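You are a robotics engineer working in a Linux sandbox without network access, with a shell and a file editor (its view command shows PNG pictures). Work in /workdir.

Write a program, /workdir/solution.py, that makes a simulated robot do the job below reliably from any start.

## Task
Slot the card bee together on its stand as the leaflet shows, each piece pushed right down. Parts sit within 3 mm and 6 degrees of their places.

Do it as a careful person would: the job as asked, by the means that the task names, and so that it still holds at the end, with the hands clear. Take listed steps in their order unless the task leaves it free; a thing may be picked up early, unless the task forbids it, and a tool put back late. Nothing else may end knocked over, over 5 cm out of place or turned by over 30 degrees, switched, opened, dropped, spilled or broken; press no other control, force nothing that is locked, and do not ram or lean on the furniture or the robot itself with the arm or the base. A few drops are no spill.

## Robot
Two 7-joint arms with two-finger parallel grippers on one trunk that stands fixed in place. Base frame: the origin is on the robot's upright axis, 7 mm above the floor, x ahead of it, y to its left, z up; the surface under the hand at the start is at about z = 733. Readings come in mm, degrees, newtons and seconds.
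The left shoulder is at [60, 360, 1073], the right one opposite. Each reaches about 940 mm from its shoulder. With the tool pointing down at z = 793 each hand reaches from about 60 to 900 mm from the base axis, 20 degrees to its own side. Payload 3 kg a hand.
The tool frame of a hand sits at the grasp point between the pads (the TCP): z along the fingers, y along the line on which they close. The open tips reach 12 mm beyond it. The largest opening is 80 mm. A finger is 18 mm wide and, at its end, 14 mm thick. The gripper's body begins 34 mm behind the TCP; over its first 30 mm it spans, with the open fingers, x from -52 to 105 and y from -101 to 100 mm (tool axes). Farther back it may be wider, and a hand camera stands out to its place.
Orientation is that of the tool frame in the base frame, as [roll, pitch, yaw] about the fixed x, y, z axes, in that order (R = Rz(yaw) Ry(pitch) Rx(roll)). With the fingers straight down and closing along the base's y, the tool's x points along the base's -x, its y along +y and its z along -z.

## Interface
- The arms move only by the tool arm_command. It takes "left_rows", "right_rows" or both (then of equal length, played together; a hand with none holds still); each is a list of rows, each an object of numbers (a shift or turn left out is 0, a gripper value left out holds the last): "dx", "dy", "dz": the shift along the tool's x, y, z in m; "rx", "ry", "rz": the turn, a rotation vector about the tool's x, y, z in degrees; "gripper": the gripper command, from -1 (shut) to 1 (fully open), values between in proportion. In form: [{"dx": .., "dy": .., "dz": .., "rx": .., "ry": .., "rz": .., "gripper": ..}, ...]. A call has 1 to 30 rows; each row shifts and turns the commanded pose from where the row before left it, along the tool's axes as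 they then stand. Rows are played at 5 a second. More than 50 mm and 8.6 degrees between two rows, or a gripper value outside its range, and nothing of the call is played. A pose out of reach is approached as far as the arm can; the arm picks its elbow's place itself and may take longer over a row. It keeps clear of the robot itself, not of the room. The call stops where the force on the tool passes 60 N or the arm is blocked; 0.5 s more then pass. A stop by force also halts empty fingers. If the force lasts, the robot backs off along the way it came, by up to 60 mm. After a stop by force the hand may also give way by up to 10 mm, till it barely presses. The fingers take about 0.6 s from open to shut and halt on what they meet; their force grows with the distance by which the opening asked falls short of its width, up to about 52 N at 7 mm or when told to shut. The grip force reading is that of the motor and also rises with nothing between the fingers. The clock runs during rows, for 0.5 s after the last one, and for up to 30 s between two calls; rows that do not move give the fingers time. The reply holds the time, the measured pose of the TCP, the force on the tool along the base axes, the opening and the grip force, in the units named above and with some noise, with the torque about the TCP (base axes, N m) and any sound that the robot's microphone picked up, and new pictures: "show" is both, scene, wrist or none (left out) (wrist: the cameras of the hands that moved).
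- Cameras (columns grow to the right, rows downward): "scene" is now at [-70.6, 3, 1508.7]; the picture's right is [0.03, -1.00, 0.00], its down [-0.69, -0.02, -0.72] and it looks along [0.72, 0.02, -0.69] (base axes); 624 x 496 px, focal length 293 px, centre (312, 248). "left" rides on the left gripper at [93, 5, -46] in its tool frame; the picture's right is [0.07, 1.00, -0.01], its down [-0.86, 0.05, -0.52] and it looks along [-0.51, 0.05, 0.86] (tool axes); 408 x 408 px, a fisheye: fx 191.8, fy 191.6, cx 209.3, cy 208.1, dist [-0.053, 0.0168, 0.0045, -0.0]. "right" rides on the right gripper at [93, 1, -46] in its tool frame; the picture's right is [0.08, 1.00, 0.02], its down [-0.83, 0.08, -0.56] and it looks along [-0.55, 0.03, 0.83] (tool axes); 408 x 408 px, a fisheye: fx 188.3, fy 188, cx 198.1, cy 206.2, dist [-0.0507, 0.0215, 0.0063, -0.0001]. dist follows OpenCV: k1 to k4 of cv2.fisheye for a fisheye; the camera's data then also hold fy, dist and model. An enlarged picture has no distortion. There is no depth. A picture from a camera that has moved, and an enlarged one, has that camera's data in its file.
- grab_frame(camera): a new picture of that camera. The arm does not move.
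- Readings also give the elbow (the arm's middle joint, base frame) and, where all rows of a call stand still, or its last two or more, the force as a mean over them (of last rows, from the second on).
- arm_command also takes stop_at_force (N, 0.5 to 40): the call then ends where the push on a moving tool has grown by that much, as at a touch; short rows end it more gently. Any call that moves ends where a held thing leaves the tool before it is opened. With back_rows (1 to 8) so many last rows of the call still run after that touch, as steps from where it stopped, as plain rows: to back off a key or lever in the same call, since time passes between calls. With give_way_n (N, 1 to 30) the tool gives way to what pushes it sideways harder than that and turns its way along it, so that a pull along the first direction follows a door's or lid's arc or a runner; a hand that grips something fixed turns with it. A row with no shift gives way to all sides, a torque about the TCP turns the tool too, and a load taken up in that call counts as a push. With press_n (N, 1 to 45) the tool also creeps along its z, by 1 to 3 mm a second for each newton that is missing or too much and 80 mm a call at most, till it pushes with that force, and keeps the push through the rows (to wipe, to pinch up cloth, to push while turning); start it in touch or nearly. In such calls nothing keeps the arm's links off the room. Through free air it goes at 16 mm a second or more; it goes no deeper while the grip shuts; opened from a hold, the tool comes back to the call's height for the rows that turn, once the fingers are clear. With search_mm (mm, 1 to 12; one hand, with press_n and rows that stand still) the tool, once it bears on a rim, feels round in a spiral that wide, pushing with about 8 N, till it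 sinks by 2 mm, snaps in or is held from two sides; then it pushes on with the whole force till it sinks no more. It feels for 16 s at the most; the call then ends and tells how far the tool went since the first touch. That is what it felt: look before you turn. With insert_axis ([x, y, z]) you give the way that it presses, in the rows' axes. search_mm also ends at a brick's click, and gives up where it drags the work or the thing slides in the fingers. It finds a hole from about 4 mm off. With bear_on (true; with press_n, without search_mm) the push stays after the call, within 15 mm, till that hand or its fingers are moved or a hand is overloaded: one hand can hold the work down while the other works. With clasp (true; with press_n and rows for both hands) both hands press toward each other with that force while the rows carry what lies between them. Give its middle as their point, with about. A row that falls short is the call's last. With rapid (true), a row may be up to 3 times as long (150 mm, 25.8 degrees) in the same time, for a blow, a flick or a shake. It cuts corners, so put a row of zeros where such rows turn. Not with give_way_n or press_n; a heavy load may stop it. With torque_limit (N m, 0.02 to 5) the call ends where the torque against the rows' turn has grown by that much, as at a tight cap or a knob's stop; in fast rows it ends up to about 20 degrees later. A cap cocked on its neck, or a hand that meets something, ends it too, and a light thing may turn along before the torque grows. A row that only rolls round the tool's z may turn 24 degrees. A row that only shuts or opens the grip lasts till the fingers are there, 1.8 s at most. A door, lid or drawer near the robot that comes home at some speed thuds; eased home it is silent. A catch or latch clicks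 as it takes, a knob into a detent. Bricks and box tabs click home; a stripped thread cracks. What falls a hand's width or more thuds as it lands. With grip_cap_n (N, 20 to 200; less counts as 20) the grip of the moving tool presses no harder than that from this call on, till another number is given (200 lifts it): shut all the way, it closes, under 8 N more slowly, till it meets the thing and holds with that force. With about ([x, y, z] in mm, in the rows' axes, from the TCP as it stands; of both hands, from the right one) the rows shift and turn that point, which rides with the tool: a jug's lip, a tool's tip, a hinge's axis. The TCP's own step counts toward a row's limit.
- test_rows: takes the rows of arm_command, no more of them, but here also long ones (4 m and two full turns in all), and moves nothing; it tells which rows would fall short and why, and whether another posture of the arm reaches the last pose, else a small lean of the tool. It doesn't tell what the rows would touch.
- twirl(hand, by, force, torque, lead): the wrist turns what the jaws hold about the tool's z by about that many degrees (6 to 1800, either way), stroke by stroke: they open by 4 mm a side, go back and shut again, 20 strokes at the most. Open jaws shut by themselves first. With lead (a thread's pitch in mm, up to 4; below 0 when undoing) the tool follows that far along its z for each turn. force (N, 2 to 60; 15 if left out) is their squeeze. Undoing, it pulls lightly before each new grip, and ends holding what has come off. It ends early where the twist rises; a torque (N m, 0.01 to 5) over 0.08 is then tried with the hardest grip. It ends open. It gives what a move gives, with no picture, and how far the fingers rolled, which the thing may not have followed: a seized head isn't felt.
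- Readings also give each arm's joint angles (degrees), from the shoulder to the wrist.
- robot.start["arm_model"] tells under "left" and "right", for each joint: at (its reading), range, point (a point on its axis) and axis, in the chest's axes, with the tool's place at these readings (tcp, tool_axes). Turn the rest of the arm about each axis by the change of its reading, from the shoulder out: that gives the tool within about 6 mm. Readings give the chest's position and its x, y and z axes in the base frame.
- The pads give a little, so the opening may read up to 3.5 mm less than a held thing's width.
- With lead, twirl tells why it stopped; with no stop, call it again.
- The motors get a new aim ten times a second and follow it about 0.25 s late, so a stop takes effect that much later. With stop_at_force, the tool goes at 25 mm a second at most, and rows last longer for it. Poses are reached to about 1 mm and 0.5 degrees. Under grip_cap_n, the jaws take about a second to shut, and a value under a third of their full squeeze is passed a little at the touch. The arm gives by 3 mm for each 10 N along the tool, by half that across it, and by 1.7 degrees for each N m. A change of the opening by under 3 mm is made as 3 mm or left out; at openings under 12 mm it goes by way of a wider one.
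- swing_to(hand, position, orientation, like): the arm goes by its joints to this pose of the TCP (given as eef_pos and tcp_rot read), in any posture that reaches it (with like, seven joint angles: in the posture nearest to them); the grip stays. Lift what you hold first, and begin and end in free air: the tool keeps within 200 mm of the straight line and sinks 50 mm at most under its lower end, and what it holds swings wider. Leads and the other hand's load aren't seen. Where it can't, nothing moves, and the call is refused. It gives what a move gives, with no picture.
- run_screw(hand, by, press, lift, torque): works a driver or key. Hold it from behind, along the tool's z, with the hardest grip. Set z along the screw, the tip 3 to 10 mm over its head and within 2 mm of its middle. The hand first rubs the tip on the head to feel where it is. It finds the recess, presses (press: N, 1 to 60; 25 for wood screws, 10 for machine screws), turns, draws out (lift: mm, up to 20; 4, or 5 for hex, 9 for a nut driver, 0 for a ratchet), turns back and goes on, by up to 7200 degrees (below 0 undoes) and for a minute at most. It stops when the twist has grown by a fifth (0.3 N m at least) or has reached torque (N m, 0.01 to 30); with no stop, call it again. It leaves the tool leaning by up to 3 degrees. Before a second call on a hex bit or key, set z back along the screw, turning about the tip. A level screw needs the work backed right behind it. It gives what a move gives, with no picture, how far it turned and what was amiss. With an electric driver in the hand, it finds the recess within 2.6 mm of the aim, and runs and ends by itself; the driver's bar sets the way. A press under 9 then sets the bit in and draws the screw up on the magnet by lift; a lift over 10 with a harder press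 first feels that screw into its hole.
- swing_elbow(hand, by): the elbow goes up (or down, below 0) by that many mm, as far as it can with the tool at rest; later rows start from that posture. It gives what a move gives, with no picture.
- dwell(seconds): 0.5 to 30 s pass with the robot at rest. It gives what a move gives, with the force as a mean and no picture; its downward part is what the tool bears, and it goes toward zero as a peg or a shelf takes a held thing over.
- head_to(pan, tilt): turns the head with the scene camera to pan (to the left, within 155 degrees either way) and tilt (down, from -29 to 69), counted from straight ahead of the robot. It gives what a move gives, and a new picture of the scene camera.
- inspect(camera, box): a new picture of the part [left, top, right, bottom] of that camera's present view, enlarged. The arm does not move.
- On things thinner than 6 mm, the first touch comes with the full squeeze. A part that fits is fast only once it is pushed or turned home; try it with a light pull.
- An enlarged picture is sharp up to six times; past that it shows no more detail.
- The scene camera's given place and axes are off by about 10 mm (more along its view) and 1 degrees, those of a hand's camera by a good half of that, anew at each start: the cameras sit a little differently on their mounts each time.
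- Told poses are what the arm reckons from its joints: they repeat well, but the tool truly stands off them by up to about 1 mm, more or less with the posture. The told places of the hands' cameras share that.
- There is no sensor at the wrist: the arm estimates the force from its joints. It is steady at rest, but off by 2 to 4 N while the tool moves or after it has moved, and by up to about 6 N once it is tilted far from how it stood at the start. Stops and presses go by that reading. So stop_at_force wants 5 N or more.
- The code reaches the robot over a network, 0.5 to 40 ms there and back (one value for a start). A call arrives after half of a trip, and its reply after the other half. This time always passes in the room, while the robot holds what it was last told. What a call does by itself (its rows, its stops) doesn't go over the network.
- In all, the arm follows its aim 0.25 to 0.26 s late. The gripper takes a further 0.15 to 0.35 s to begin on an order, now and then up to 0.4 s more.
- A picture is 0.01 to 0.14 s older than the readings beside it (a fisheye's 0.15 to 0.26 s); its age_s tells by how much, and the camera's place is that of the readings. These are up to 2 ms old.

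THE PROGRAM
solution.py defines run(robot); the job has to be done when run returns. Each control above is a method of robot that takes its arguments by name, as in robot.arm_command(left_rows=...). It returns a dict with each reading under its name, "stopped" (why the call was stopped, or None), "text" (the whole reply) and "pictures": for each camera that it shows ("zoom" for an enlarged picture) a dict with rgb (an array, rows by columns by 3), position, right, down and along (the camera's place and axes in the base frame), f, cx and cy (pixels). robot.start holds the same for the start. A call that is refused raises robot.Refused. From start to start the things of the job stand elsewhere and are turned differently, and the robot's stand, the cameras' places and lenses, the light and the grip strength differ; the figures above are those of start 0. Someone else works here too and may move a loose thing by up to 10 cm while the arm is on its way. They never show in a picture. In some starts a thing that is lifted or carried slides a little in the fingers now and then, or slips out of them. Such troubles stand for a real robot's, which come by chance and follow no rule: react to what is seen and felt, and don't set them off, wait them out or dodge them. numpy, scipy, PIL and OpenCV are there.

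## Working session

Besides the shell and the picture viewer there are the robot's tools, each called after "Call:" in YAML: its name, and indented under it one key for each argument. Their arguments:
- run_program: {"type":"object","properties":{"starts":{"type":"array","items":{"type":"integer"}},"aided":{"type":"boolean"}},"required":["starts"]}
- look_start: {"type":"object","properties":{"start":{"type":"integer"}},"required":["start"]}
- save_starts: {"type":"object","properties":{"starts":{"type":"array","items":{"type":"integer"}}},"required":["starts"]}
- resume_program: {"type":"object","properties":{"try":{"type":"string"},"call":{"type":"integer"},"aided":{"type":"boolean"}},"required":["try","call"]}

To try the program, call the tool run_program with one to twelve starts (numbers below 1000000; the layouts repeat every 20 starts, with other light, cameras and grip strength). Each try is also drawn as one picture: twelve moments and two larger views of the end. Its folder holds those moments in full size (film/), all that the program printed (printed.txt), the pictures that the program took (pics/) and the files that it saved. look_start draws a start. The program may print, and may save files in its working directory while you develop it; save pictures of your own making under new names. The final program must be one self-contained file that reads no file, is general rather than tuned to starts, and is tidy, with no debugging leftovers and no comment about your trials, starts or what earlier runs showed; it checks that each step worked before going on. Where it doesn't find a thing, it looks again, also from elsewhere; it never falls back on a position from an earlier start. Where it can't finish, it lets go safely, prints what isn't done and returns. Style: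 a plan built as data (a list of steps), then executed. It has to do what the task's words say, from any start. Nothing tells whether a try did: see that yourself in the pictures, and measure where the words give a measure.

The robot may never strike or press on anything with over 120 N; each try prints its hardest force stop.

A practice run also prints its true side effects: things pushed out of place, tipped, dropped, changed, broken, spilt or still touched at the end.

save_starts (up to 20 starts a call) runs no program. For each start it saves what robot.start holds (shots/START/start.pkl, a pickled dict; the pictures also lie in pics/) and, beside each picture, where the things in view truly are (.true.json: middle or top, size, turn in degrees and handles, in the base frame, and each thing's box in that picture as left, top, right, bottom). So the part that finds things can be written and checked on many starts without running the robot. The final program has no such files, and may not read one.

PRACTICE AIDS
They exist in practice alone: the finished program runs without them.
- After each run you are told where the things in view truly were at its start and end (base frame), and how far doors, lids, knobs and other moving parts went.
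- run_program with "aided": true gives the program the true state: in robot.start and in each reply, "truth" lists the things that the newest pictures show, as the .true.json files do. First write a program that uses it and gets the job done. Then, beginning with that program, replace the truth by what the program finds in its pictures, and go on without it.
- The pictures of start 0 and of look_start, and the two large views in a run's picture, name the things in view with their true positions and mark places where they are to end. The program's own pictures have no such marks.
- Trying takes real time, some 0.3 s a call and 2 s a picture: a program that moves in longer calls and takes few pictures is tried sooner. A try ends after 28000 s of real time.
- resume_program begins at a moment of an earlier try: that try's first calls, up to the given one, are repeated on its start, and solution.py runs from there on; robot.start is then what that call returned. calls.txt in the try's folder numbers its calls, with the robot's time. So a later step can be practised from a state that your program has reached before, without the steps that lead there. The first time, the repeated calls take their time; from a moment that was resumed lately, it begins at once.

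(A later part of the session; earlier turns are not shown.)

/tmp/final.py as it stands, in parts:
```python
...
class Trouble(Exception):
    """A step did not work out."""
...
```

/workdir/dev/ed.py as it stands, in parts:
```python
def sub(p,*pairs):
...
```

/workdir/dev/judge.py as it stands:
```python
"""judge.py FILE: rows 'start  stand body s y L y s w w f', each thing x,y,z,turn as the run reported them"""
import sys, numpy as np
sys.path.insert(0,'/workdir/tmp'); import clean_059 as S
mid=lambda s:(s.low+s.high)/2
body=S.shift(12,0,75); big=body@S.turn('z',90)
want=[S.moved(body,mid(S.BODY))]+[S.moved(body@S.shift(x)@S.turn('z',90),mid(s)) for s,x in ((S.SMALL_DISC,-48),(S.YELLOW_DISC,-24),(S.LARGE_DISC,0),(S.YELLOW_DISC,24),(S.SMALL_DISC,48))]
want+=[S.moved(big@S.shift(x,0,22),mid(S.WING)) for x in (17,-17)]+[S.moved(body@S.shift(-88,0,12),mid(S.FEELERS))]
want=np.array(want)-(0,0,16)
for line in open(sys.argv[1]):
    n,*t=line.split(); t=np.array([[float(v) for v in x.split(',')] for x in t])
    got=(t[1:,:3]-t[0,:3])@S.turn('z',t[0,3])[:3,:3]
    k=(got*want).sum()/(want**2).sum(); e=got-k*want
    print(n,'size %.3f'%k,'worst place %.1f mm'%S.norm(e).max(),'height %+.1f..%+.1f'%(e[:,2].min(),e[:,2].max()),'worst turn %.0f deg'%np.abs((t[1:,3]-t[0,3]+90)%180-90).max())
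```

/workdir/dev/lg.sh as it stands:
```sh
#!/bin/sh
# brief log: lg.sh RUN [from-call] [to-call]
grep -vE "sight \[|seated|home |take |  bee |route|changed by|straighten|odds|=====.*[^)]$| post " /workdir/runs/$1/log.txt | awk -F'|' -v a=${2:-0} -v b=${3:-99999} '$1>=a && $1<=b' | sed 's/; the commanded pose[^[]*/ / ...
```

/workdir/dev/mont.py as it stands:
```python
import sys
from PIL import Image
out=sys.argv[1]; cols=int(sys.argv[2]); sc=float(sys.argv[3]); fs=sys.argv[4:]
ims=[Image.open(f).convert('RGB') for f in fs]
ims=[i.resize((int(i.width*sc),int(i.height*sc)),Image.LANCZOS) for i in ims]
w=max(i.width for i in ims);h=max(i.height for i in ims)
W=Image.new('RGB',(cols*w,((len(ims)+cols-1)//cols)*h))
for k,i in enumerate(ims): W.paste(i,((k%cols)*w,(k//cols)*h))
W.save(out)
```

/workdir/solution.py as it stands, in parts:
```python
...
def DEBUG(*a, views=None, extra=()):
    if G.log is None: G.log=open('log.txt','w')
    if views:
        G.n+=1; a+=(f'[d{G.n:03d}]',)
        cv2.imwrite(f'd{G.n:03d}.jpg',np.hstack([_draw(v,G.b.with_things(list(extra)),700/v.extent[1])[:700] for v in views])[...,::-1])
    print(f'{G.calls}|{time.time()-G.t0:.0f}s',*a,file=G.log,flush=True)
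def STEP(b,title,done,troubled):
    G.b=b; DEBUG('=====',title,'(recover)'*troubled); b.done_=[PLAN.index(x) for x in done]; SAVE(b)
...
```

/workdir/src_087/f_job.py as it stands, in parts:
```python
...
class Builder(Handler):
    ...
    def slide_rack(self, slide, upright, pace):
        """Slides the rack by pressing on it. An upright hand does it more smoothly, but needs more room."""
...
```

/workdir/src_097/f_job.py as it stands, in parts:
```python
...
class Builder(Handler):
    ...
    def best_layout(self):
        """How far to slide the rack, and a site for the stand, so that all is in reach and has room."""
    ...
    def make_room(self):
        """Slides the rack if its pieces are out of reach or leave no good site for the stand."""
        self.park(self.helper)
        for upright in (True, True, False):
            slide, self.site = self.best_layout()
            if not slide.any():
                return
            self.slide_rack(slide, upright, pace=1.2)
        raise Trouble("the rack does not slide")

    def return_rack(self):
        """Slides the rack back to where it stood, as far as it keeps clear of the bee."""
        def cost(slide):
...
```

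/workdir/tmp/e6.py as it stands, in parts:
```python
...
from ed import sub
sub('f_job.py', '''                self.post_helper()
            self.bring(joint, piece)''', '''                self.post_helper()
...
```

```bash
cd /workdir && sh dev/lg.sh 100_start1112 | grep -v "refind\|stroke\|miss\|lying\|edge" | cut -c1-130; python dev/mont.py tmp/m.png 3 0.8 $(for s in 1110 1111 1113 1114 1115 1116 1117 1118 1119; do ls runs/097_start$s/film/11_*; done)
```

```text
40|44s seek body [736. -48. 744.6] [699.4 -30.9 753.6] [0.12, -0.12, 0.99] 0.8646154999732971 [d003]
46|66s slide body -1.8 2.0 42 51 [-39.2 -15.1]
93|123s seek body [664. -32. 744.6] [655.3 -32.4 754.4] [0.08, -0.17, 0.98] 0.8567122220993042 [d007]
94|137s slide body -1.8 3.3333333333333335 20 25 [ 45.9 -63.1]
141|194s seek body [ 704. -104. 744.6] [677.8 -75.1 743.5] [0, 0, 1.0] 0.8675908446311951 [d010]
149|199s push body [677.8 -75.1 743.1] [633.8 -84.4 743.1] 0
200|259s seek body [672. -96. 744.6] [642. -79.5 743.8] [-0, 0, 1.0] 0.87189120054245 [d015]
210|268s push body [642. -79.5 743.1] [598. -88.9 743.1] 35
227|285s push body [593.3 -83.8 743.1] [552.2 -65.5 743.1] 35
244|300s push body [549.7 -63.1 743.1] [535.8 -20.3 743.1] 0
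258|315s push body [535.2 -18.7 743.1] [490.2 -18.7 743.1] 35
275|332s push body [490. -14.6 743.1] [409.1 44.2 743.1] 0
328|397s seek body [440. 64. 744.6] [412. 38.3 743. ] [0, -0, 1.0] 0.8394398093223572 [d024]
336|403s push body [412. 38.3 743.1] [439.2 296.9 743.1] -100
360|442s push body [437.7 293.8 743.1] [512.5 571.8 743.1] -31
379|476s push body [513.2 561.3 743.1] [476.6 625.3 743.1] -7
394|492s push body [482. 627.6 743.1] [477. 642.8 743.1] 0
440|565s sink [ 0.7 0. 3. 0.1 0. -0. ]
448|575s END k 1.055 z 741.6 slab [322.1 652.7 741.6] -0.7 cpu 111
```

View /workdir/tmp/m.png

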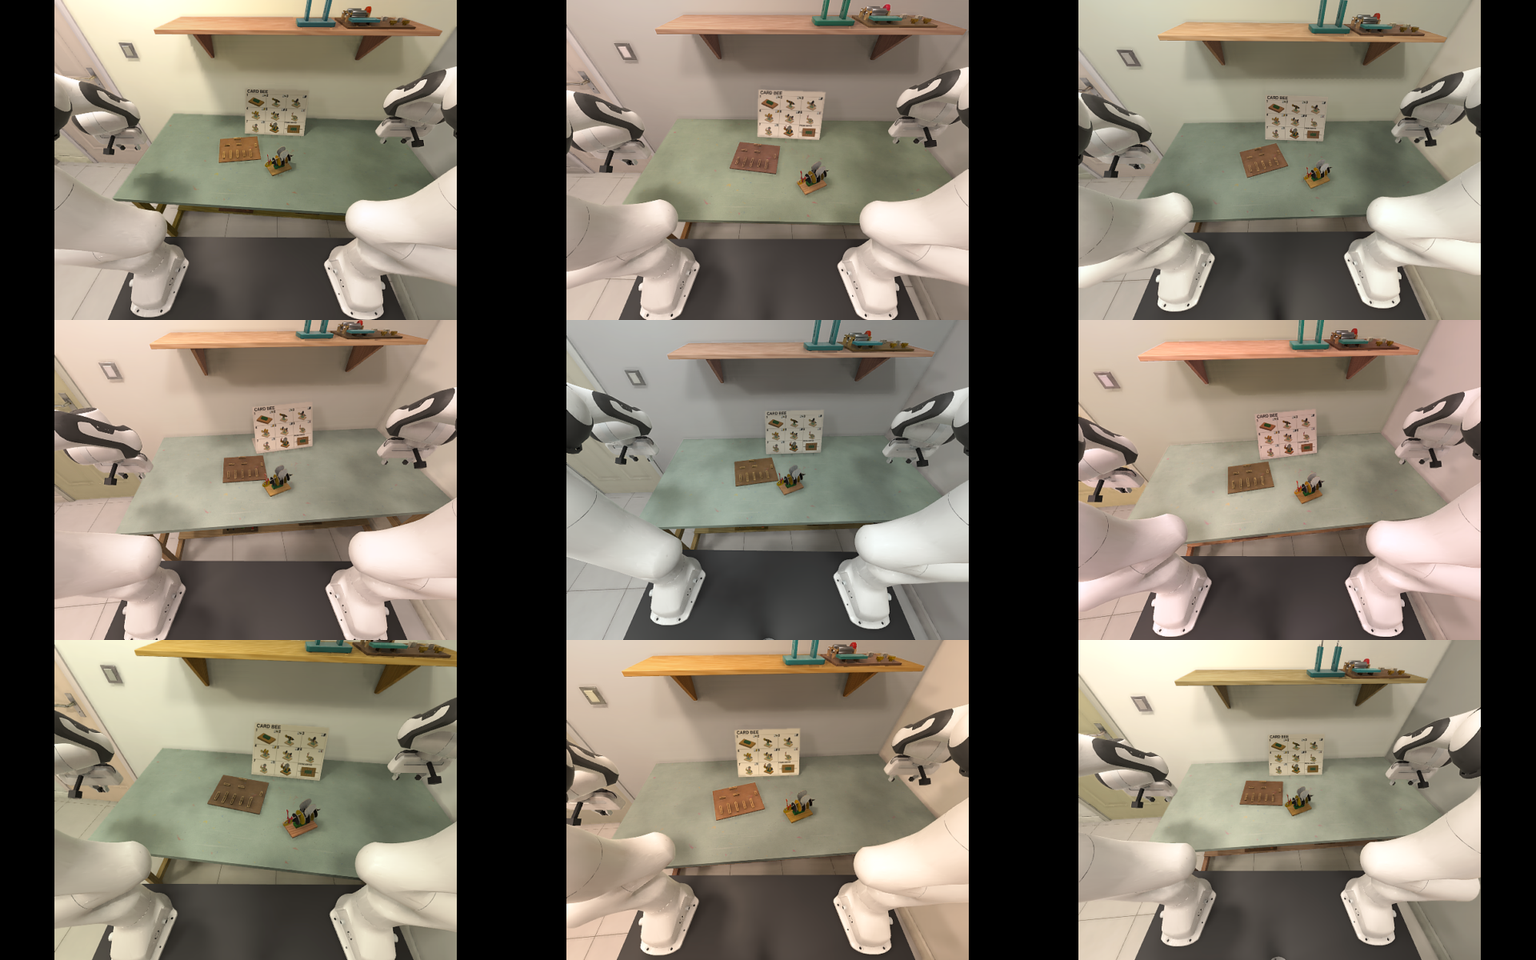

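```bash
cd /workdir && for r in $(ls runs | cut -d_ -f1 | sort | uniq -c | awk '$1>=10 && $2>=51 {print $2}'); do echo $r $(ls -d runs/${r}_* | wc -l) tries, stops: $(cat runs/${r}_*/printed.txt | grep -c "stopped on its way\|slipped"); done; awk '$1>=40 && $1<=150' runs/097_start1114/calls.txt | awk '{d=$2-p; p=$2; if (d>5) printf "%s:%.0f ", $1, d}'; echo; ls runs/097_start1114/film;  ls runs/097_start1114/pics | grep png | sort -n | sed -n 18,62p | tr '\n' ' '
```

```text
051 10 tries, stops: 6
054 10 tries, stops: 31
059 10 tries, stops: 0
060 10 tries, stops: 7
076 10 tries, stops: 7
087 10 tries, stops: 8
097 10 tries, stops: 7
40:52 41:30 52:6 53:7 54:6 55:6 56:6 57:6 59:7 75:7 79:6 80:7 81:6 82:6 83:6 84:6 86:6 106:7 107:6 108:6 109:6 110:6 112:7 
00_0s.png
01_51s.png
02_117s.png
03_195s.png
04_311s.png
05_438s.png
06_672s.png
07_874s.png
08_1077s.png
09_1328s.png
10_1557s.png
11_1831s.png
042_zoom.png 047_zoom.png 082_zoom.png 083_zoom.png 087_zoom.png 091_zoom.png 116_zoom.png 117_zoom.png 121_zoom.png 124_zoom.png 147_zoom.png 148_zoom.png 151_zoom.png 155_zoom.png 160_zoom.png 161_zoom.png 164_zoom.png 168_zoom.png 171_zoom.png 172_zoom.png 175_zoom.png 178_zoom.png 186_zoom.png 195_zoom.png 199_zoom.png 204_zoom.png 208_zoom.png 214_zoom.png 217_zoom.png 219_zoom.png 222_zoom.png 224_zoom.png 237_zoom.png 238_zoom.png 244_zoom.png 247_zoom.png 257_zoom.png 269_zoom.png 270_zoom.png 273_zoom.png 276_zoom.png 280_zoom.png 281_zoom.png 284_zoom.png 287_zoom.png 
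```

View /workdir/runs/097_start1114/film.png

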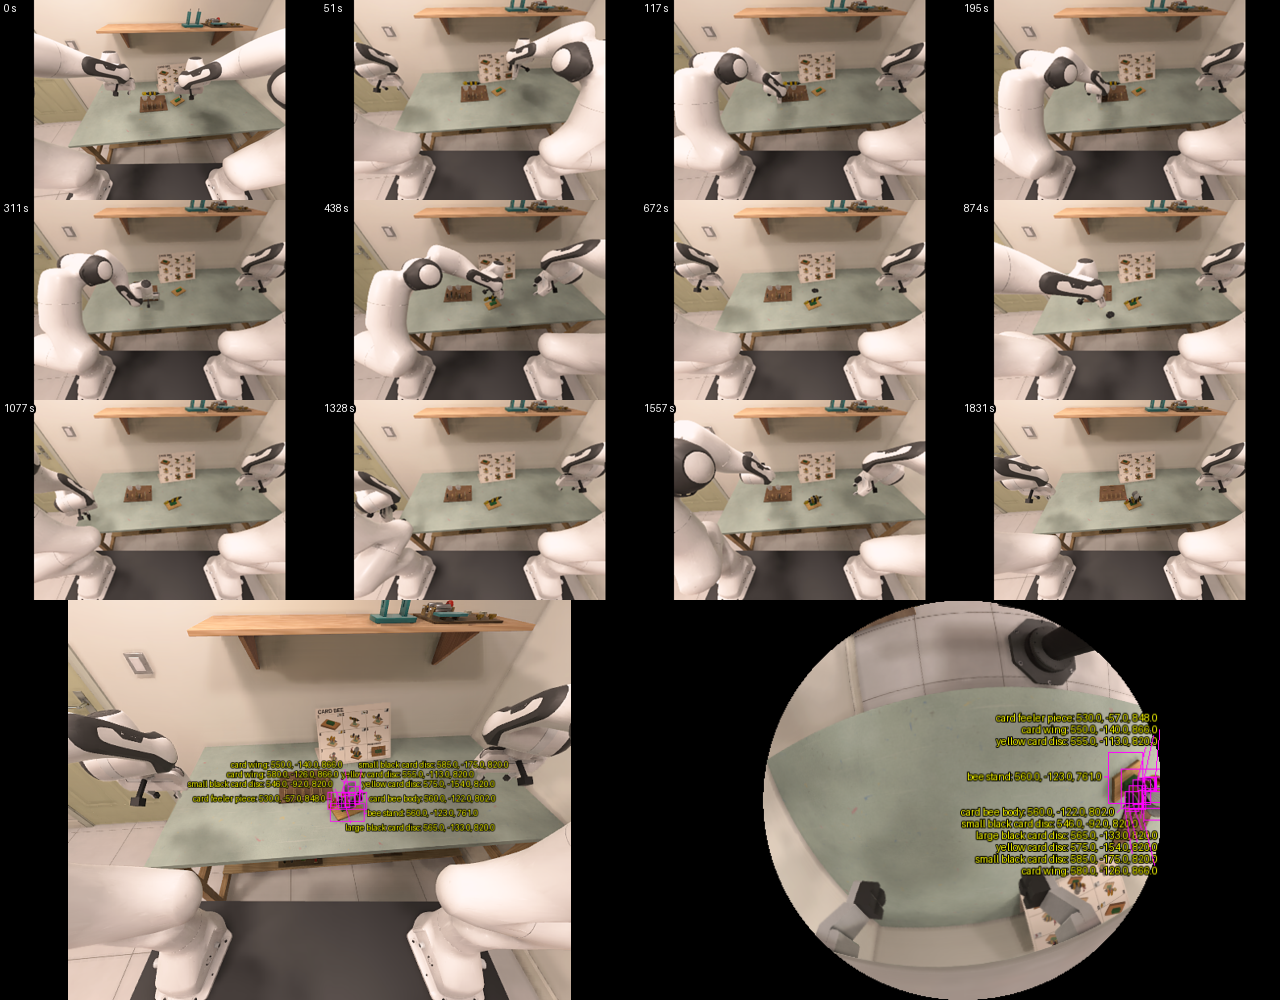

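```bash
cd /workdir && python - <<'E'
import sys; sys.path.insert(0,'dev')
from ed import sub
sub('f_job.py',
'''        for upright in (True, True, False):
            slide, self.site = self.best_layout()
            if not slide.any():
                return
            self.slide_rack(slide, upright, pace=1.2)
        raise Trouble("the rack does not slide")
''','''        slide, self.site = self.best_layout()
        for upright in (True, True, False):
            if slide.any():
                self.slide_rack(slide, upright, pace=1.2)
                slide, self.site = self.best_layout()
        if slide.any():
            raise Trouble("the rack does not slide")
''')
E
python dev/final.py solution.py && python dev/lint.py solution.py && cp solution.py tmp/clean_101.py && rm -rf src_101 && cp -r src src_101; grep -c "DEBUG\|STEP(" solution.py; python -c "import solution"; diff tmp/clean_097.py solution.py
```

```text
2476 lines; 0 over 120
0
947c947
<         self.variety = np.random.default_rng(0)
---
>         self.variety, self.way_out = np.random.default_rng(0), np.zeros(3)
1751c1751
<         between = 0 < self.off_rack(piece.middle) < 170 and self.rack.inside(piece.middle)[0] > 100
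---
>         between = self.is_flat(piece) and self.off_rack(piece.middle) < 170 and self.rack.inside(piece.middle)[0] > 100
1928c1928
<                      + np.minimum(self.off_bee(middles), 130) / 3 - np.maximum(too_far, 0))
---
>                      + np.minimum(self.off_bee(middles), 130) / 3 - np.maximum(too_far, 0) + middles @ self.way_out)
1930a1931,1932
>             else:  # it comes to lie flat only when its last corner is off the rack
>                 gains += np.interp(self.off_rack(swept(shifts, skin)).min(axis=1), (-50, 0, 12), (-20, 0, 22))
2031a2034
>                         self.way_out /= 2
2034a2038
>         self.way_out = towards(self.variety.uniform(70, 290))  # from a dead end, any slide is better than none
2119a2124
>         slide, self.site = self.best_layout()
2121,2125c2126,2130
<             slide, self.site = self.best_layout()
<             if not slide.any():
<                 return
<             self.slide_rack(slide, upright, pace=1.2)
<         raise Trouble("the rack does not slide")
---
>             if slide.any():
>                 self.slide_rack(slide, upright, pace=1.2)
>                 slide, self.site = self.best_layout()
>         if slide.any():
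>             raise Trouble("the rack does not slide")
```

Call:
run_program:
  starts: [1200,1201,1202,1203,1204,1205,1206,1207,1208,1209]

```text
start 1200: the program ran to its end; ended at 598 s after 427 calls; force stops 0; side effects: none; picture: runs/101_start1200/film.png
truly, at the start (base frame, mm): bee stand middle [772.0, -199.0, 748.0], turned -87.0 degrees; card bee body middle [773.0, 155.0, 782.0], turned -80.0 degrees; small black card disc middle [597.0, 191.0, 764.0], turned 106.0 degrees; yellow card disc middle [620.0, 110.0, 770.0], turned 106.0 degrees; large black card disc middle [608.0, 150.0, 774.0], turned 106.0 degrees; yellow card disc middle [643.0, 28.0, 770.0], turned 106.0 degrees; small black card disc middle [638.0, 57.0, 764.0], turned 113.0 degrees; card wing middle [690.0, 198.0, 779.0], turned -74.0 degrees; card wing middle [711.0, 121.0, 779.0], turned -74.0 degrees; card feeler piece middle [717.0, 16.0, 770.0], turned -79.0 degrees; bee parts rack middle [679.0, 112.0, 744.0], turned -74.0 degrees; bee leaflet middle [988.0, -88.0, 866.0], turned -85.0 degrees; crimper frame middle [943.0, -225.0, 1417.0], turned -84.0 degrees
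truly, at the end (base frame, mm): bee stand middle [491.0, -192.0, 748.0], turned -64.0 degrees; card bee body middle [491.0, -192.0, 788.0], turned -64.0 degrees; small black card disc middle [477.0, -162.0, 805.0], turned -65.0 degrees; yellow card disc middle [486.0, -182.0, 806.0], turned -65.0 degrees; large black card disc middle [496.0, -202.0, 806.0], turned 115.0 degrees; yellow card disc middle [506.0, -223.0, 806.0], turned -65.0 degrees; small black card disc middle [516.0, -243.0, 805.0], turned -64.0 degrees; card wing middle [510.0, -196.0, 851.0], turned -65.0 degrees; card wing middle [481.0, -209.0, 851.0], turned -65.0 degrees; card feeler piece middle [460.0, -128.0, 833.0], turned 116.0 degrees

start 1201: the program ran to its end; ended at 2500 s after 1384 calls; force stops 0; side effects: bee rib0 on the floor; picture: runs/101_start1201/film.png
truly, at the start (base frame, mm): bee stand middle [718.0, -176.0, 765.0], turned -139.0 degrees; card bee body middle [787.0, 164.0, 800.0], turned -77.0 degrees; small black card disc middle [617.0, 219.0, 782.0], turned 103.0 degrees; yellow card disc middle [639.0, 143.0, 788.0], turned 108.0 degrees; large black card disc middle [627.0, 176.0, 792.0], turned 103.0 degrees; yellow card disc middle [657.0, 47.0, 788.0], turned 103.0 degrees; small black card disc middle [647.0, 90.0, 782.0], turned 103.0 degrees; card wing middle [714.0, 221.0, 797.0], turned -77.0 degrees; card wing middle [733.0, 140.0, 797.0], turned -77.0 degrees; card feeler piece middle [735.0, 22.0, 787.0], turned -75.0 degrees; bee parts rack middle [699.0, 133.0, 761.0], turned -77.0 degrees
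truly, at the end (base frame, mm): bee stand middle [500.0, -180.0, 765.0], turned -67.0 degrees; card bee body middle [498.0, -180.0, 806.0], turned -67.0 degrees; small black card disc middle [812.0, 498.0, 34.0], turned 119.0 degrees; yellow card disc middle [493.0, -171.0, 825.0], turned -67.0 degrees; large black card disc middle [503.0, -192.0, 825.0], turned 115.0 degrees; yellow card disc middle [512.0, -214.0, 825.0], turned -67.0 degrees; small black card disc middle [484.0, -149.0, 824.0], turned 113.0 degrees; card wing middle [714.0, 220.0, 797.0], turned -76.0 degrees; card wing middle [733.0, 139.0, 797.0], turned -77.0 degrees; card feeler piece middle [736.0, 21.0, 787.0], turned -75.0 degrees
front small disc: the left arm was stopped on its way
rear small disc: the small black disc was not found
rear small disc: the small black disc was not found
rear small disc: the small black disc was not found
rear small disc: the small black disc was not found
rear small disc: the small black disc was not found
rear small disc: the small black disc was not found
rear small disc: the small black disc was not found
rear small disc: the small black disc was not found
rear small disc: the small black disc was not found
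rear small disc: the small black disc was not found
rear small disc: the small black disc was not found
rear small disc: the small black disc was not found
rear small disc: the small black disc was not found
rear small disc: the small black disc was not found
rear small disc: the small black disc was not found
Not done: rear small disc; feelers onto the head; check what the wings will cover; far wing; near wing; slide the rack back; check the whole bee

start 1202: the program ran to its end; ended at 723 s after 491 calls; force stops 0; side effects: none; picture: runs/101_start1202/film.png
truly, at the start (base frame, mm): bee stand middle [724.0, -183.0, 755.0], turned -76.0 degrees; card bee body middle [858.0, 87.0, 789.0], turned -105.0 degrees; small black card disc middle [734.0, 221.0, 771.0], turned 72.0 degrees; yellow card disc middle [707.0, 139.0, 777.0], turned 72.0 degrees; large black card disc middle [721.0, 180.0, 781.0], turned 72.0 degrees; yellow card disc middle [688.0, 65.0, 777.0], turned 66.0 degrees; small black card disc middle [692.0, 110.0, 771.0], turned 62.0 degrees; card wing middle [817.0, 174.0, 786.0], turned -108.0 degrees; card wing middle [792.0, 96.0, 786.0], turned -108.0 degrees; card feeler piece middle [744.0, 2.0, 777.0], turned 69.0 degrees; bee parts rack middle [759.0, 107.0, 751.0], turned -108.0 degrees; bee leaflet middle [994.0, -174.0, 872.0], turned -94.0 degrees
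truly, at the end (base frame, mm): bee stand middle [592.0, -89.0, 755.0], turned -65.0 degrees; card bee body middle [592.0, -88.0, 795.0], turned -65.0 degrees; small black card disc middle [578.0, -58.0, 813.0], turned 115.0 degrees; yellow card disc middle [587.0, -79.0, 814.0], turned 115.0 degrees; large black card disc middle [597.0, -99.0, 814.0], turned 115.0 degrees; yellow card disc middle [607.0, -120.0, 814.0], turned 115.0 degrees; small black card disc middle [616.0, -141.0, 813.0], turned 114.0 degrees; card wing middle [612.0, -93.0, 860.0], turned -65.0 degrees; card wing middle [583.0, -106.0, 860.0], turned -65.0 degrees; card feeler piece middle [562.0, -23.0, 841.0], turned 115.0 degrees

start 1203: the program ran to its end; ended at 1717 s after 1062 calls; force stops 0; side effects: none; picture: runs/101_start1203/film.png
truly, at the start (base frame, mm): bee stand middle [666.0, -46.0, 747.0], turned -93.0 degrees; card bee body middle [720.0, 214.0, 782.0], turned -92.0 degrees; small black card disc middle [572.0, 315.0, 763.0], turned 99.0 degrees; yellow card disc middle [582.0, 218.0, 770.0], turned 92.0 degrees; large black card disc middle [579.0, 250.0, 773.0], turned 84.0 degrees; yellow card disc middle [585.0, 141.0, 770.0], turned 87.0 degrees; small black card disc middle [587.0, 165.0, 763.0], turned 98.0 degrees; card wing middle [673.0, 289.0, 779.0], turned -88.0 degrees; card wing middle [676.0, 207.0, 779.0], turned -88.0 degrees; card feeler piece middle [655.0, 93.0, 769.0], turned 92.0 degrees; bee parts rack middle [642.0, 206.0, 743.0], turned -88.0 degrees; bee leaflet middle [921.0, -13.0, 864.0], turned -80.0 degrees
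truly, at the end (base frame, mm): bee stand middle [533.0, -151.0, 747.0], turned -65.0 degrees; card bee body middle [532.0, -151.0, 787.0], turned -65.0 degrees; small black card disc middle [518.0, -120.0, 805.0], turned -65.0 degrees; yellow card disc middle [527.0, -141.0, 806.0], turned 115.0 degrees; large black card disc middle [537.0, -162.0, 806.0], turned 115.0 degrees; yellow card disc middle [547.0, -183.0, 806.0], turned -65.0 degrees; small black card disc middle [557.0, -204.0, 805.0], turned 115.0 degrees; card wing middle [552.0, -155.0, 852.0], turned -65.0 degrees; card wing middle [522.0, -170.0, 852.0], turned -65.0 degrees; card feeler piece middle [501.0, -85.0, 834.0], turned 115.0 degrees
body into the stand: the left arm was stopped on its way
rear yellow disc: the left arm was stopped on its way

start 1204: the program ran to its end; ended at 769 s after 498 calls; force stops 0; side effects: none; picture: runs/101_start1204/film.png
truly, at the start (base frame, mm): bee stand middle [653.0, -367.0, 753.0], turned -61.0 degrees; card bee body middle [825.0, -108.0, 789.0], turned -105.0 degrees; small black card disc middle [663.0, 2.0, 770.0], turned 84.0 degrees; yellow card disc middle [654.0, -88.0, 777.0], turned 84.0 degrees; large black card disc middle [656.0, -34.0, 781.0], turned 83.0 degrees; yellow card disc middle [645.0, -179.0, 777.0], turned 84.0 degrees; small black card disc middle [649.0, -134.0, 770.0], turned -95.0 degrees; card wing middle [758.0, -27.0, 786.0], turned -96.0 degrees; card wing middle [750.0, -113.0, 786.0], turned -96.0 degrees; card feeler piece middle [709.0, -244.0, 776.0], turned 65.0 degrees; bee parts rack middle [715.0, -110.0, 749.0], turned -96.0 degrees
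truly, at the end (base frame, mm): bee stand middle [485.0, -196.0, 753.0], turned -65.0 degrees; card bee body middle [485.0, -195.0, 795.0], turned -65.0 degrees; small black card disc middle [470.0, -163.0, 815.0], turned 115.0 degrees; yellow card disc middle [480.0, -185.0, 815.0], turned 115.0 degrees; large black card disc middle [490.0, -207.0, 815.0], turned 114.0 degrees; yellow card disc middle [500.0, -229.0, 815.0], turned 115.0 degrees; small black card disc middle [511.0, -251.0, 815.0], turned -65.0 degrees; card wing middle [505.0, -200.0, 863.0], turned -66.0 degrees; card wing middle [474.0, -214.0, 863.0], turned -66.0 degrees; card feeler piece middle [453.0, -126.0, 844.0], turned 113.0 degrees

start 1205: the program ran to its end; ended at 601 s after 442 calls; force stops 0; side effects: none; picture: runs/101_start1205/film.png
truly, at the start (base frame, mm): bee stand middle [646.0, -96.0, 747.0], turned -96.0 degrees; card bee body middle [696.0, 231.0, 780.0], turned -76.0 degrees; small black card disc middle [542.0, 269.0, 762.0], turned 89.0 degrees; yellow card disc middle [554.0, 200.0, 769.0], turned 104.0 degrees; large black card disc middle [544.0, 241.0, 772.0], turned 104.0 degrees; yellow card disc middle [582.0, 108.0, 769.0], turned 99.0 degrees; small black card disc middle [570.0, 148.0, 762.0], turned 98.0 degrees; card wing middle [626.0, 285.0, 777.0], turned -76.0 degrees; card wing middle [644.0, 208.0, 777.0], turned -76.0 degrees; card feeler piece middle [654.0, 107.0, 768.0], turned 108.0 degrees; bee parts rack middle [613.0, 200.0, 743.0], turned -76.0 degrees; crimper frame middle [835.0, -132.0, 1412.0], turned -86.0 degrees
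truly, at the end (base frame, mm): bee stand middle [501.0, -181.0, 747.0], turned -65.0 degrees; card bee body middle [500.0, -181.0, 786.0], turned -65.0 degrees; small black card disc middle [487.0, -151.0, 803.0], turned 115.0 degrees; yellow card disc middle [496.0, -171.0, 804.0], turned -65.0 degrees; large black card disc middle [505.0, -191.0, 804.0], turned 115.0 degrees; yellow card disc middle [514.0, -212.0, 804.0], turned 115.0 degrees; small black card disc middle [524.0, -232.0, 803.0], turned -65.0 degrees; card wing middle [520.0, -185.0, 848.0], turned -66.0 degrees; card wing middle [491.0, -198.0, 848.0], turned -65.0 degrees; card feeler piece middle [471.0, -117.0, 830.0], turned -65.0 degrees

start 1206: the program ran to its end; ended at 713 s after 482 calls; force stops 0; side effects: none; picture: runs/101_start1206/film.png
truly, at the start (base frame, mm): bee stand middle [757.0, -151.0, 753.0], turned -99.0 degrees; card bee body middle [847.0, 178.0, 789.0], turned -79.0 degrees; small black card disc middle [661.0, 232.0, 770.0], turned 105.0 degrees; yellow card disc middle [684.0, 144.0, 776.0], turned 105.0 degrees; large black card disc middle [664.0, 198.0, 780.0], turned 109.0 degrees; yellow card disc middle [707.0, 57.0, 776.0], turned 105.0 degrees; small black card disc middle [695.0, 101.0, 770.0], turned 105.0 degrees; card wing middle [760.0, 237.0, 786.0], turned -75.0 degrees; card wing middle [782.0, 154.0, 786.0], turned -75.0 degrees; card feeler piece middle [787.0, 33.0, 776.0], turned -75.0 degrees; bee parts rack middle [748.0, 146.0, 749.0], turned -75.0 degrees
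truly, at the end (base frame, mm): bee stand middle [611.0, -61.0, 753.0], turned -65.0 degrees; card bee body middle [611.0, -60.0, 795.0], turned -65.0 degrees; small black card disc middle [596.0, -28.0, 814.0], turned 115.0 degrees; yellow card disc middle [606.0, -50.0, 814.0], turned 115.0 degrees; large black card disc middle [616.0, -72.0, 815.0], turned 118.0 degrees; yellow card disc middle [627.0, -94.0, 814.0], turned 115.0 degrees; small black card disc middle [637.0, -115.0, 814.0], turned 115.0 degrees; card wing middle [631.0, -64.0, 862.0], turned -63.0 degrees; card wing middle [601.0, -80.0, 862.0], turned -64.0 degrees; card feeler piece middle [579.0, 8.0, 843.0], turned -65.0 degrees

start 1207: the program ran to its end; ended at 1130 s after 626 calls; force stops 0; side effects: none; picture: runs/101_start1207/film.png
truly, at the start (base frame, mm): bee stand middle [651.0, -302.0, 751.0], turned -99.0 degrees; card bee body middle [758.0, 7.0, 789.0], turned -94.0 degrees; small black card disc middle [598.0, 120.0, 769.0], turned 86.0 degrees; yellow card disc middle [591.0, 23.0, 776.0], turned 86.0 degrees; large black card disc middle [594.0, 72.0, 780.0], turned 86.0 degrees; yellow card disc middle [584.0, -73.0, 776.0], turned 86.0 degrees; small black card disc middle [585.0, -34.0, 769.0], turned 83.0 degrees; card wing middle [700.0, 91.0, 786.0], turned -94.0 degrees; card wing middle [693.0, 0.0, 786.0], turned -94.0 degrees; card feeler piece middle [659.0, -114.0, 775.0], turned 90.0 degrees; bee parts rack middle [656.0, 3.0, 746.0], turned -94.0 degrees
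truly, at the end (base frame, mm): bee stand middle [411.0, -242.0, 751.0], turned -65.0 degrees; card bee body middle [411.0, -241.0, 796.0], turned -65.0 degrees; small black card disc middle [395.0, -207.0, 816.0], turned 115.0 degrees; yellow card disc middle [406.0, -231.0, 816.0], turned 115.0 degrees; large black card disc middle [417.0, -254.0, 817.0], turned 116.0 degrees; yellow card disc middle [427.0, -277.0, 816.0], turned 115.0 degrees; small black card disc middle [438.0, -300.0, 816.0], turned 115.0 degrees; card wing middle [433.0, -245.0, 867.0], turned -64.0 degrees; card wing middle [400.0, -261.0, 867.0], turned -65.0 degrees; card feeler piece middle [377.0, -168.0, 847.0], turned 115.0 degrees
bring the rack within reach: the rack does not slide

start 1208: the program ran to its end; ended at 716 s after 489 calls; force stops 0; side effects: none; picture: runs/101_start1208/film.png
truly, at the start (base frame, mm): bee stand middle [627.0, -340.0, 749.0], turned -56.0 degrees; card bee body middle [716.0, -77.0, 783.0], turned -103.0 degrees; small black card disc middle [594.0, 42.0, 765.0], turned 77.0 degrees; yellow card disc middle [572.0, -29.0, 771.0], turned 74.0 degrees; large black card disc middle [592.0, 7.0, 775.0], turned 77.0 degrees; yellow card disc middle [557.0, -110.0, 771.0], turned 86.0 degrees; small black card disc middle [565.0, -80.0, 765.0], turned 77.0 degrees; card wing middle [677.0, 3.0, 780.0], turned -103.0 degrees; card wing middle [659.0, -74.0, 780.0], turned -103.0 degrees; card feeler piece middle [611.0, -175.0, 771.0], turned 77.0 degrees; bee parts rack middle [628.0, -66.0, 746.0], turned -103.0 degrees; bee leaflet middle [875.0, -352.0, 867.0], turned -95.0 degrees; crimper frame middle [822.0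, -428.0, 1410.0], turned -95.0 degrees
truly, at the end (base frame, mm): bee stand middle [450.0, -219.0, 749.0], turned -66.0 degrees; card bee body middle [450.0, -218.0, 788.0], turned -66.0 degrees; small black card disc middle [436.0, -188.0, 806.0], turned 115.0 degrees; yellow card disc middle [445.0, -209.0, 806.0], turned 114.0 degrees; large black card disc middle [455.0, -229.0, 807.0], turned 112.0 degrees; yellow card disc middle [463.0, -249.0, 806.0], turned 115.0 degrees; small black card disc middle [473.0, -270.0, 806.0], turned 114.0 degrees; card wing middle [468.0, -224.0, 851.0], turned -69.0 degrees; card wing middle [440.0, -235.0, 851.0], turned -65.0 degrees; card feeler piece middle [421.0, -154.0, 833.0], turned 115.0 degrees

start 1209: the program ran to its end; ended at 590 s after 445 calls; force stops 0; side effects: none; picture: runs/101_start1209/film.png
truly, at the start (base frame, mm): bee stand middle [597.0, -219.0, 763.0], turned -88.0 degrees; card bee body middle [749.0, 76.0, 798.0], turned -99.0 degrees; small black card disc middle [608.0, 200.0, 779.0], turned -101.0 degrees; yellow card disc middle [598.0, 102.0, 786.0], turned 81.0 degrees; large black card disc middle [598.0, 133.0, 789.0], turned 71.0 degrees; yellow card disc middle [585.0, 16.0, 786.0], turned 81.0 degrees; small black card disc middle [598.0, 46.0, 779.0], turned 94.0 degrees; card wing middle [702.0, 156.0, 795.0], turned -99.0 degrees; card wing middle [689.0, 74.0, 795.0], turned -99.0 degrees; card feeler piece middle [648.0, -36.0, 785.0], turned -99.0 degrees; bee parts rack middle [656.0, 79.0, 759.0], turned -99.0 degrees; bee leaflet middle [897.0, -155.0, 880.0], turned -102.0 degrees
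truly, at the end (base frame, mm): bee stand middle [445.0, -232.0, 763.0], turned -66.0 degrees; card bee body middle [445.0, -232.0, 804.0], turned -66.0 degrees; small black card disc middle [431.0, -201.0, 822.0], turned 114.0 degrees; yellow card disc middle [440.0, -222.0, 822.0], turned 114.0 degrees; large black card disc middle [450.0, -243.0, 823.0], turned 117.0 degrees; yellow card disc middle [460.0, -264.0, 822.0], turned 114.0 degrees; small black card disc middle [470.0, -286.0, 822.0], turned 114.0 degrees; card wing middle [465.0, -236.0, 869.0], turned -62.0 degrees; card wing middle [435.0, -251.0, 869.0], turned -66.0 degrees; card feeler piece middle [415.0, -165.0, 850.0], turned -66.0 degrees
```

```bash
cd /workdir && cat > tmp/j101.txt <<'E'
1200 491,-192,748,-64 491,-192,788,-64 477,-162,805,-65 486,-182,806,-65 496,-202,806,115 506,-223,806,-65 516,-243,805,-64 510,-196,851,-65 481,-209,851,-65 460,-128,833,116
1202 592,-89,755,-65 592,-88,795,-65 578,-58,813,115 587,-79,814,115 597,-99,814,115 607,-120,814,115 616,-141,813,114 612,-93,860,-65 583,-106,860,-65 562,-23,841,115
1203 533,-151,747,-65 532,-151,787,-65 518,-120,805,-65 527,-141,806,115 537,-162,806,115 547,-183,806,-65 557,-204,805,115 552,-155,852,-65 522,-170,852,-65 501,-85,834,115
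1204 485,-196,753,-65 485,-195,795,-65 470,-163,815,115 480,-185,815,115 490,-207,815,114 500,-229,815,115 511,-251,815,-65 505,-200,863,-66 474,-214,863,-66 453,-126,844,113
1205 501,-181,747,-65 500,-181,786,-65 487,-151,803,115 496,-171,804,-65 505,-191,804,115 514,-212,804,115 524,-232,803,-65 520,-185,848,-66 491,-198,848,-65 471,-117,830,-65
1206 611,-61,753,-65 611,-60,795,-65 596,-28,814,115 606,-50,814,115 616,-72,815,118 627,-94,814,115 637,-115,814,115 631,-64,862,-63 601,-80,862,-64 579,8,843,-65
1207 411,-242,751,-65 411,-241,796,-65 395,-207,816,115 406,-231,816,115 417,-254,817,116 427,-277,816,115 438,-300,816,115 433,-245,867,-64 400,-261,867,-65 377,-168,847,115
1208 450,-219,749,-66 450,-218,788,-66 436,-188,806,115 445,-209,806,114 455,-229,807,112 463,-249,806,115 473,-270,806,114 468,-224,851,-69 440,-235,851,-65 421,-154,833,115
1209 445,-232,763,-66 445,-232,804,-66 431,-201,822,114 440,-222,822,114 450,-243,823,117 460,-264,822,114 470,-286,822,114 465,-236,869,-62 435,-251,869,-66 415,-165,850,-66
E
python dev/judge.py tmp/j101.txt; python dev/mont.py tmp/m.png 4 0.62 $(for s in 1200 1201 1202 1203 1204 1205 1206 1207 1208 1209; do ls runs/101_start$s/film/11_*; done)
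```

```text
1200 size 0.943 worst place 2.0 mm height -0.4..+0.4 worst turn 1 deg
1202 size 0.958 worst place 1.2 mm height -0.3..+0.6 worst turn 1 deg
1203 size 0.963 worst place 1.9 mm height -0.6..+0.4 worst turn 0 deg
1204 size 1.010 worst place 1.3 mm height -0.4..+0.5 worst turn 2 deg
1205 size 0.926 worst place 1.7 mm height -0.4..+0.1 worst turn 1 deg
1206 size 1.000 worst place 1.2 mm height -0.4..+0.3 worst turn 3 deg
1207 size 1.066 worst place 1.4 mm height -0.4..+0.3 worst turn 1 deg
1208 size 0.934 worst place 1.6 mm height -0.3..+0.4 worst turn 3 deg
1209 size 0.971 worst place 2.0 mm height -0.6..+0.2 worst turn 4 deg
```

View /workdir/tmp/m.png

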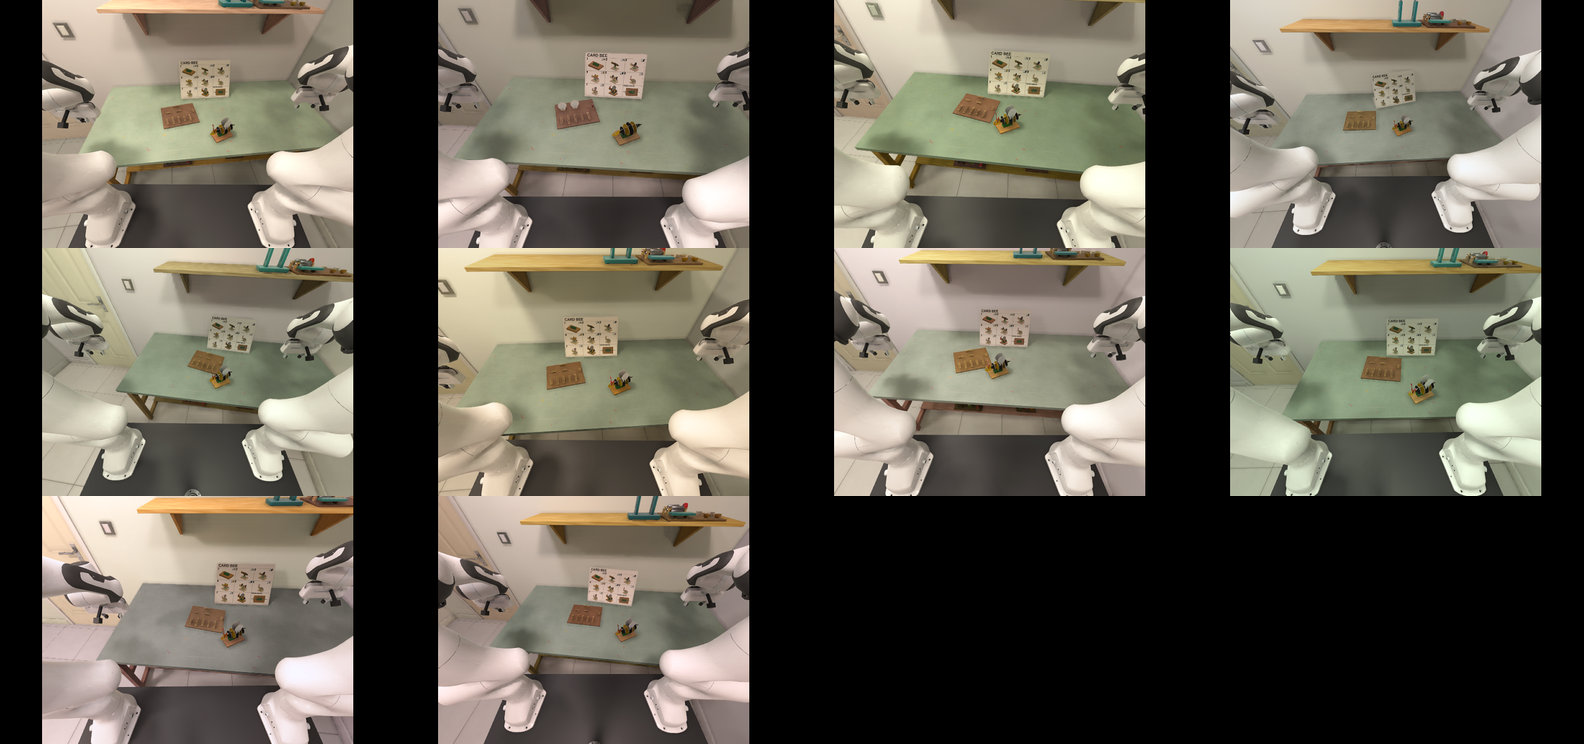

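View /workdir/runs/101_start1201/film.png

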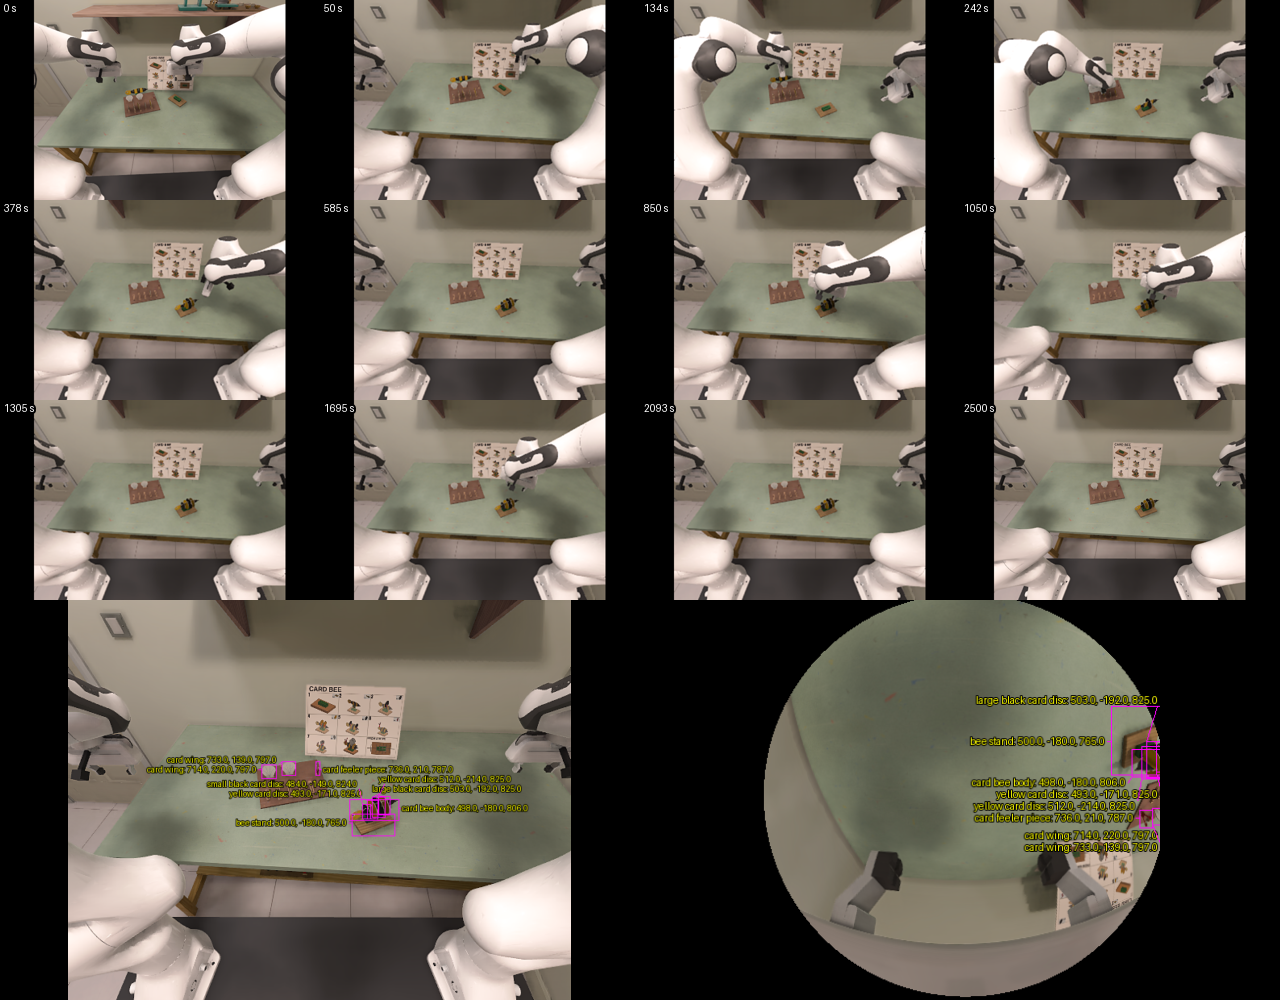

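```bash
cd /workdir && awk '$1>=185 && $1<=240' runs/101_start1201/calls.txt | sed 's/ s arm_command//; s/ s inspect/ i/' | tr '\n' ';'; python - <<'E'
import cv2, glob, numpy as np
out=[]
for s in (1200,1202,1203,1204,1205,1206,1207,1208,1209):
    a=cv2.imread(glob.glob(f'runs/101_start{s}/film/01_*')[0]); b=cv2.imread(glob.glob(f'runs/101_start{s}/film/11_*')[0])
    m=cv2.addWeighted(a,.5,b,.5,0)[170:310,235:445]; m=cv2.resize(m,None,fx=2.4,fy=2.4,interpolation=cv2.INTER_CUBIC)
    cv2.putText(m,str(s),(5,20),0,.7,(0,0,0),2); out.append(m)
cv2.imwrite('tmp/m.png',np.vstack([np.hstack(out[i:i+3]) for i in (0,3,6)]))
E
```

```text
185 276.1;186 276.2 i;187 276.3 i;188 278.6;189 284.6;190 285.7;191 286.4;192 286.4 i;193 288.5;194 289.2;195 289.2 i;196 291.9;197 292.6;198 293.3;199 294.1;200 294.8;201 295.9;202 296.7;203 298.2;204 298.9;205 298.9 i;206 306.1;207 308.2;208 308.2 i;209 309.1;210 309.1 i;211 310.3;212 312.2;213 312.3 i;214 313.1;215 313.1 i;216 314.4;217 315.1;218 315.9;219 316.6;220 318.4;221 321.1;222 321.8;223 322.5;224 323.3;225 324.0;226 324.9;227 326.4;228 328.3;229 329.8;230 330.6;231 330.6 i;232 330.7 i;233 333.0;234 336.1;235 339.0 s swing_to;236 340.3;237 341.0;238 341.1 i;239 343.0;240 343.8;
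```

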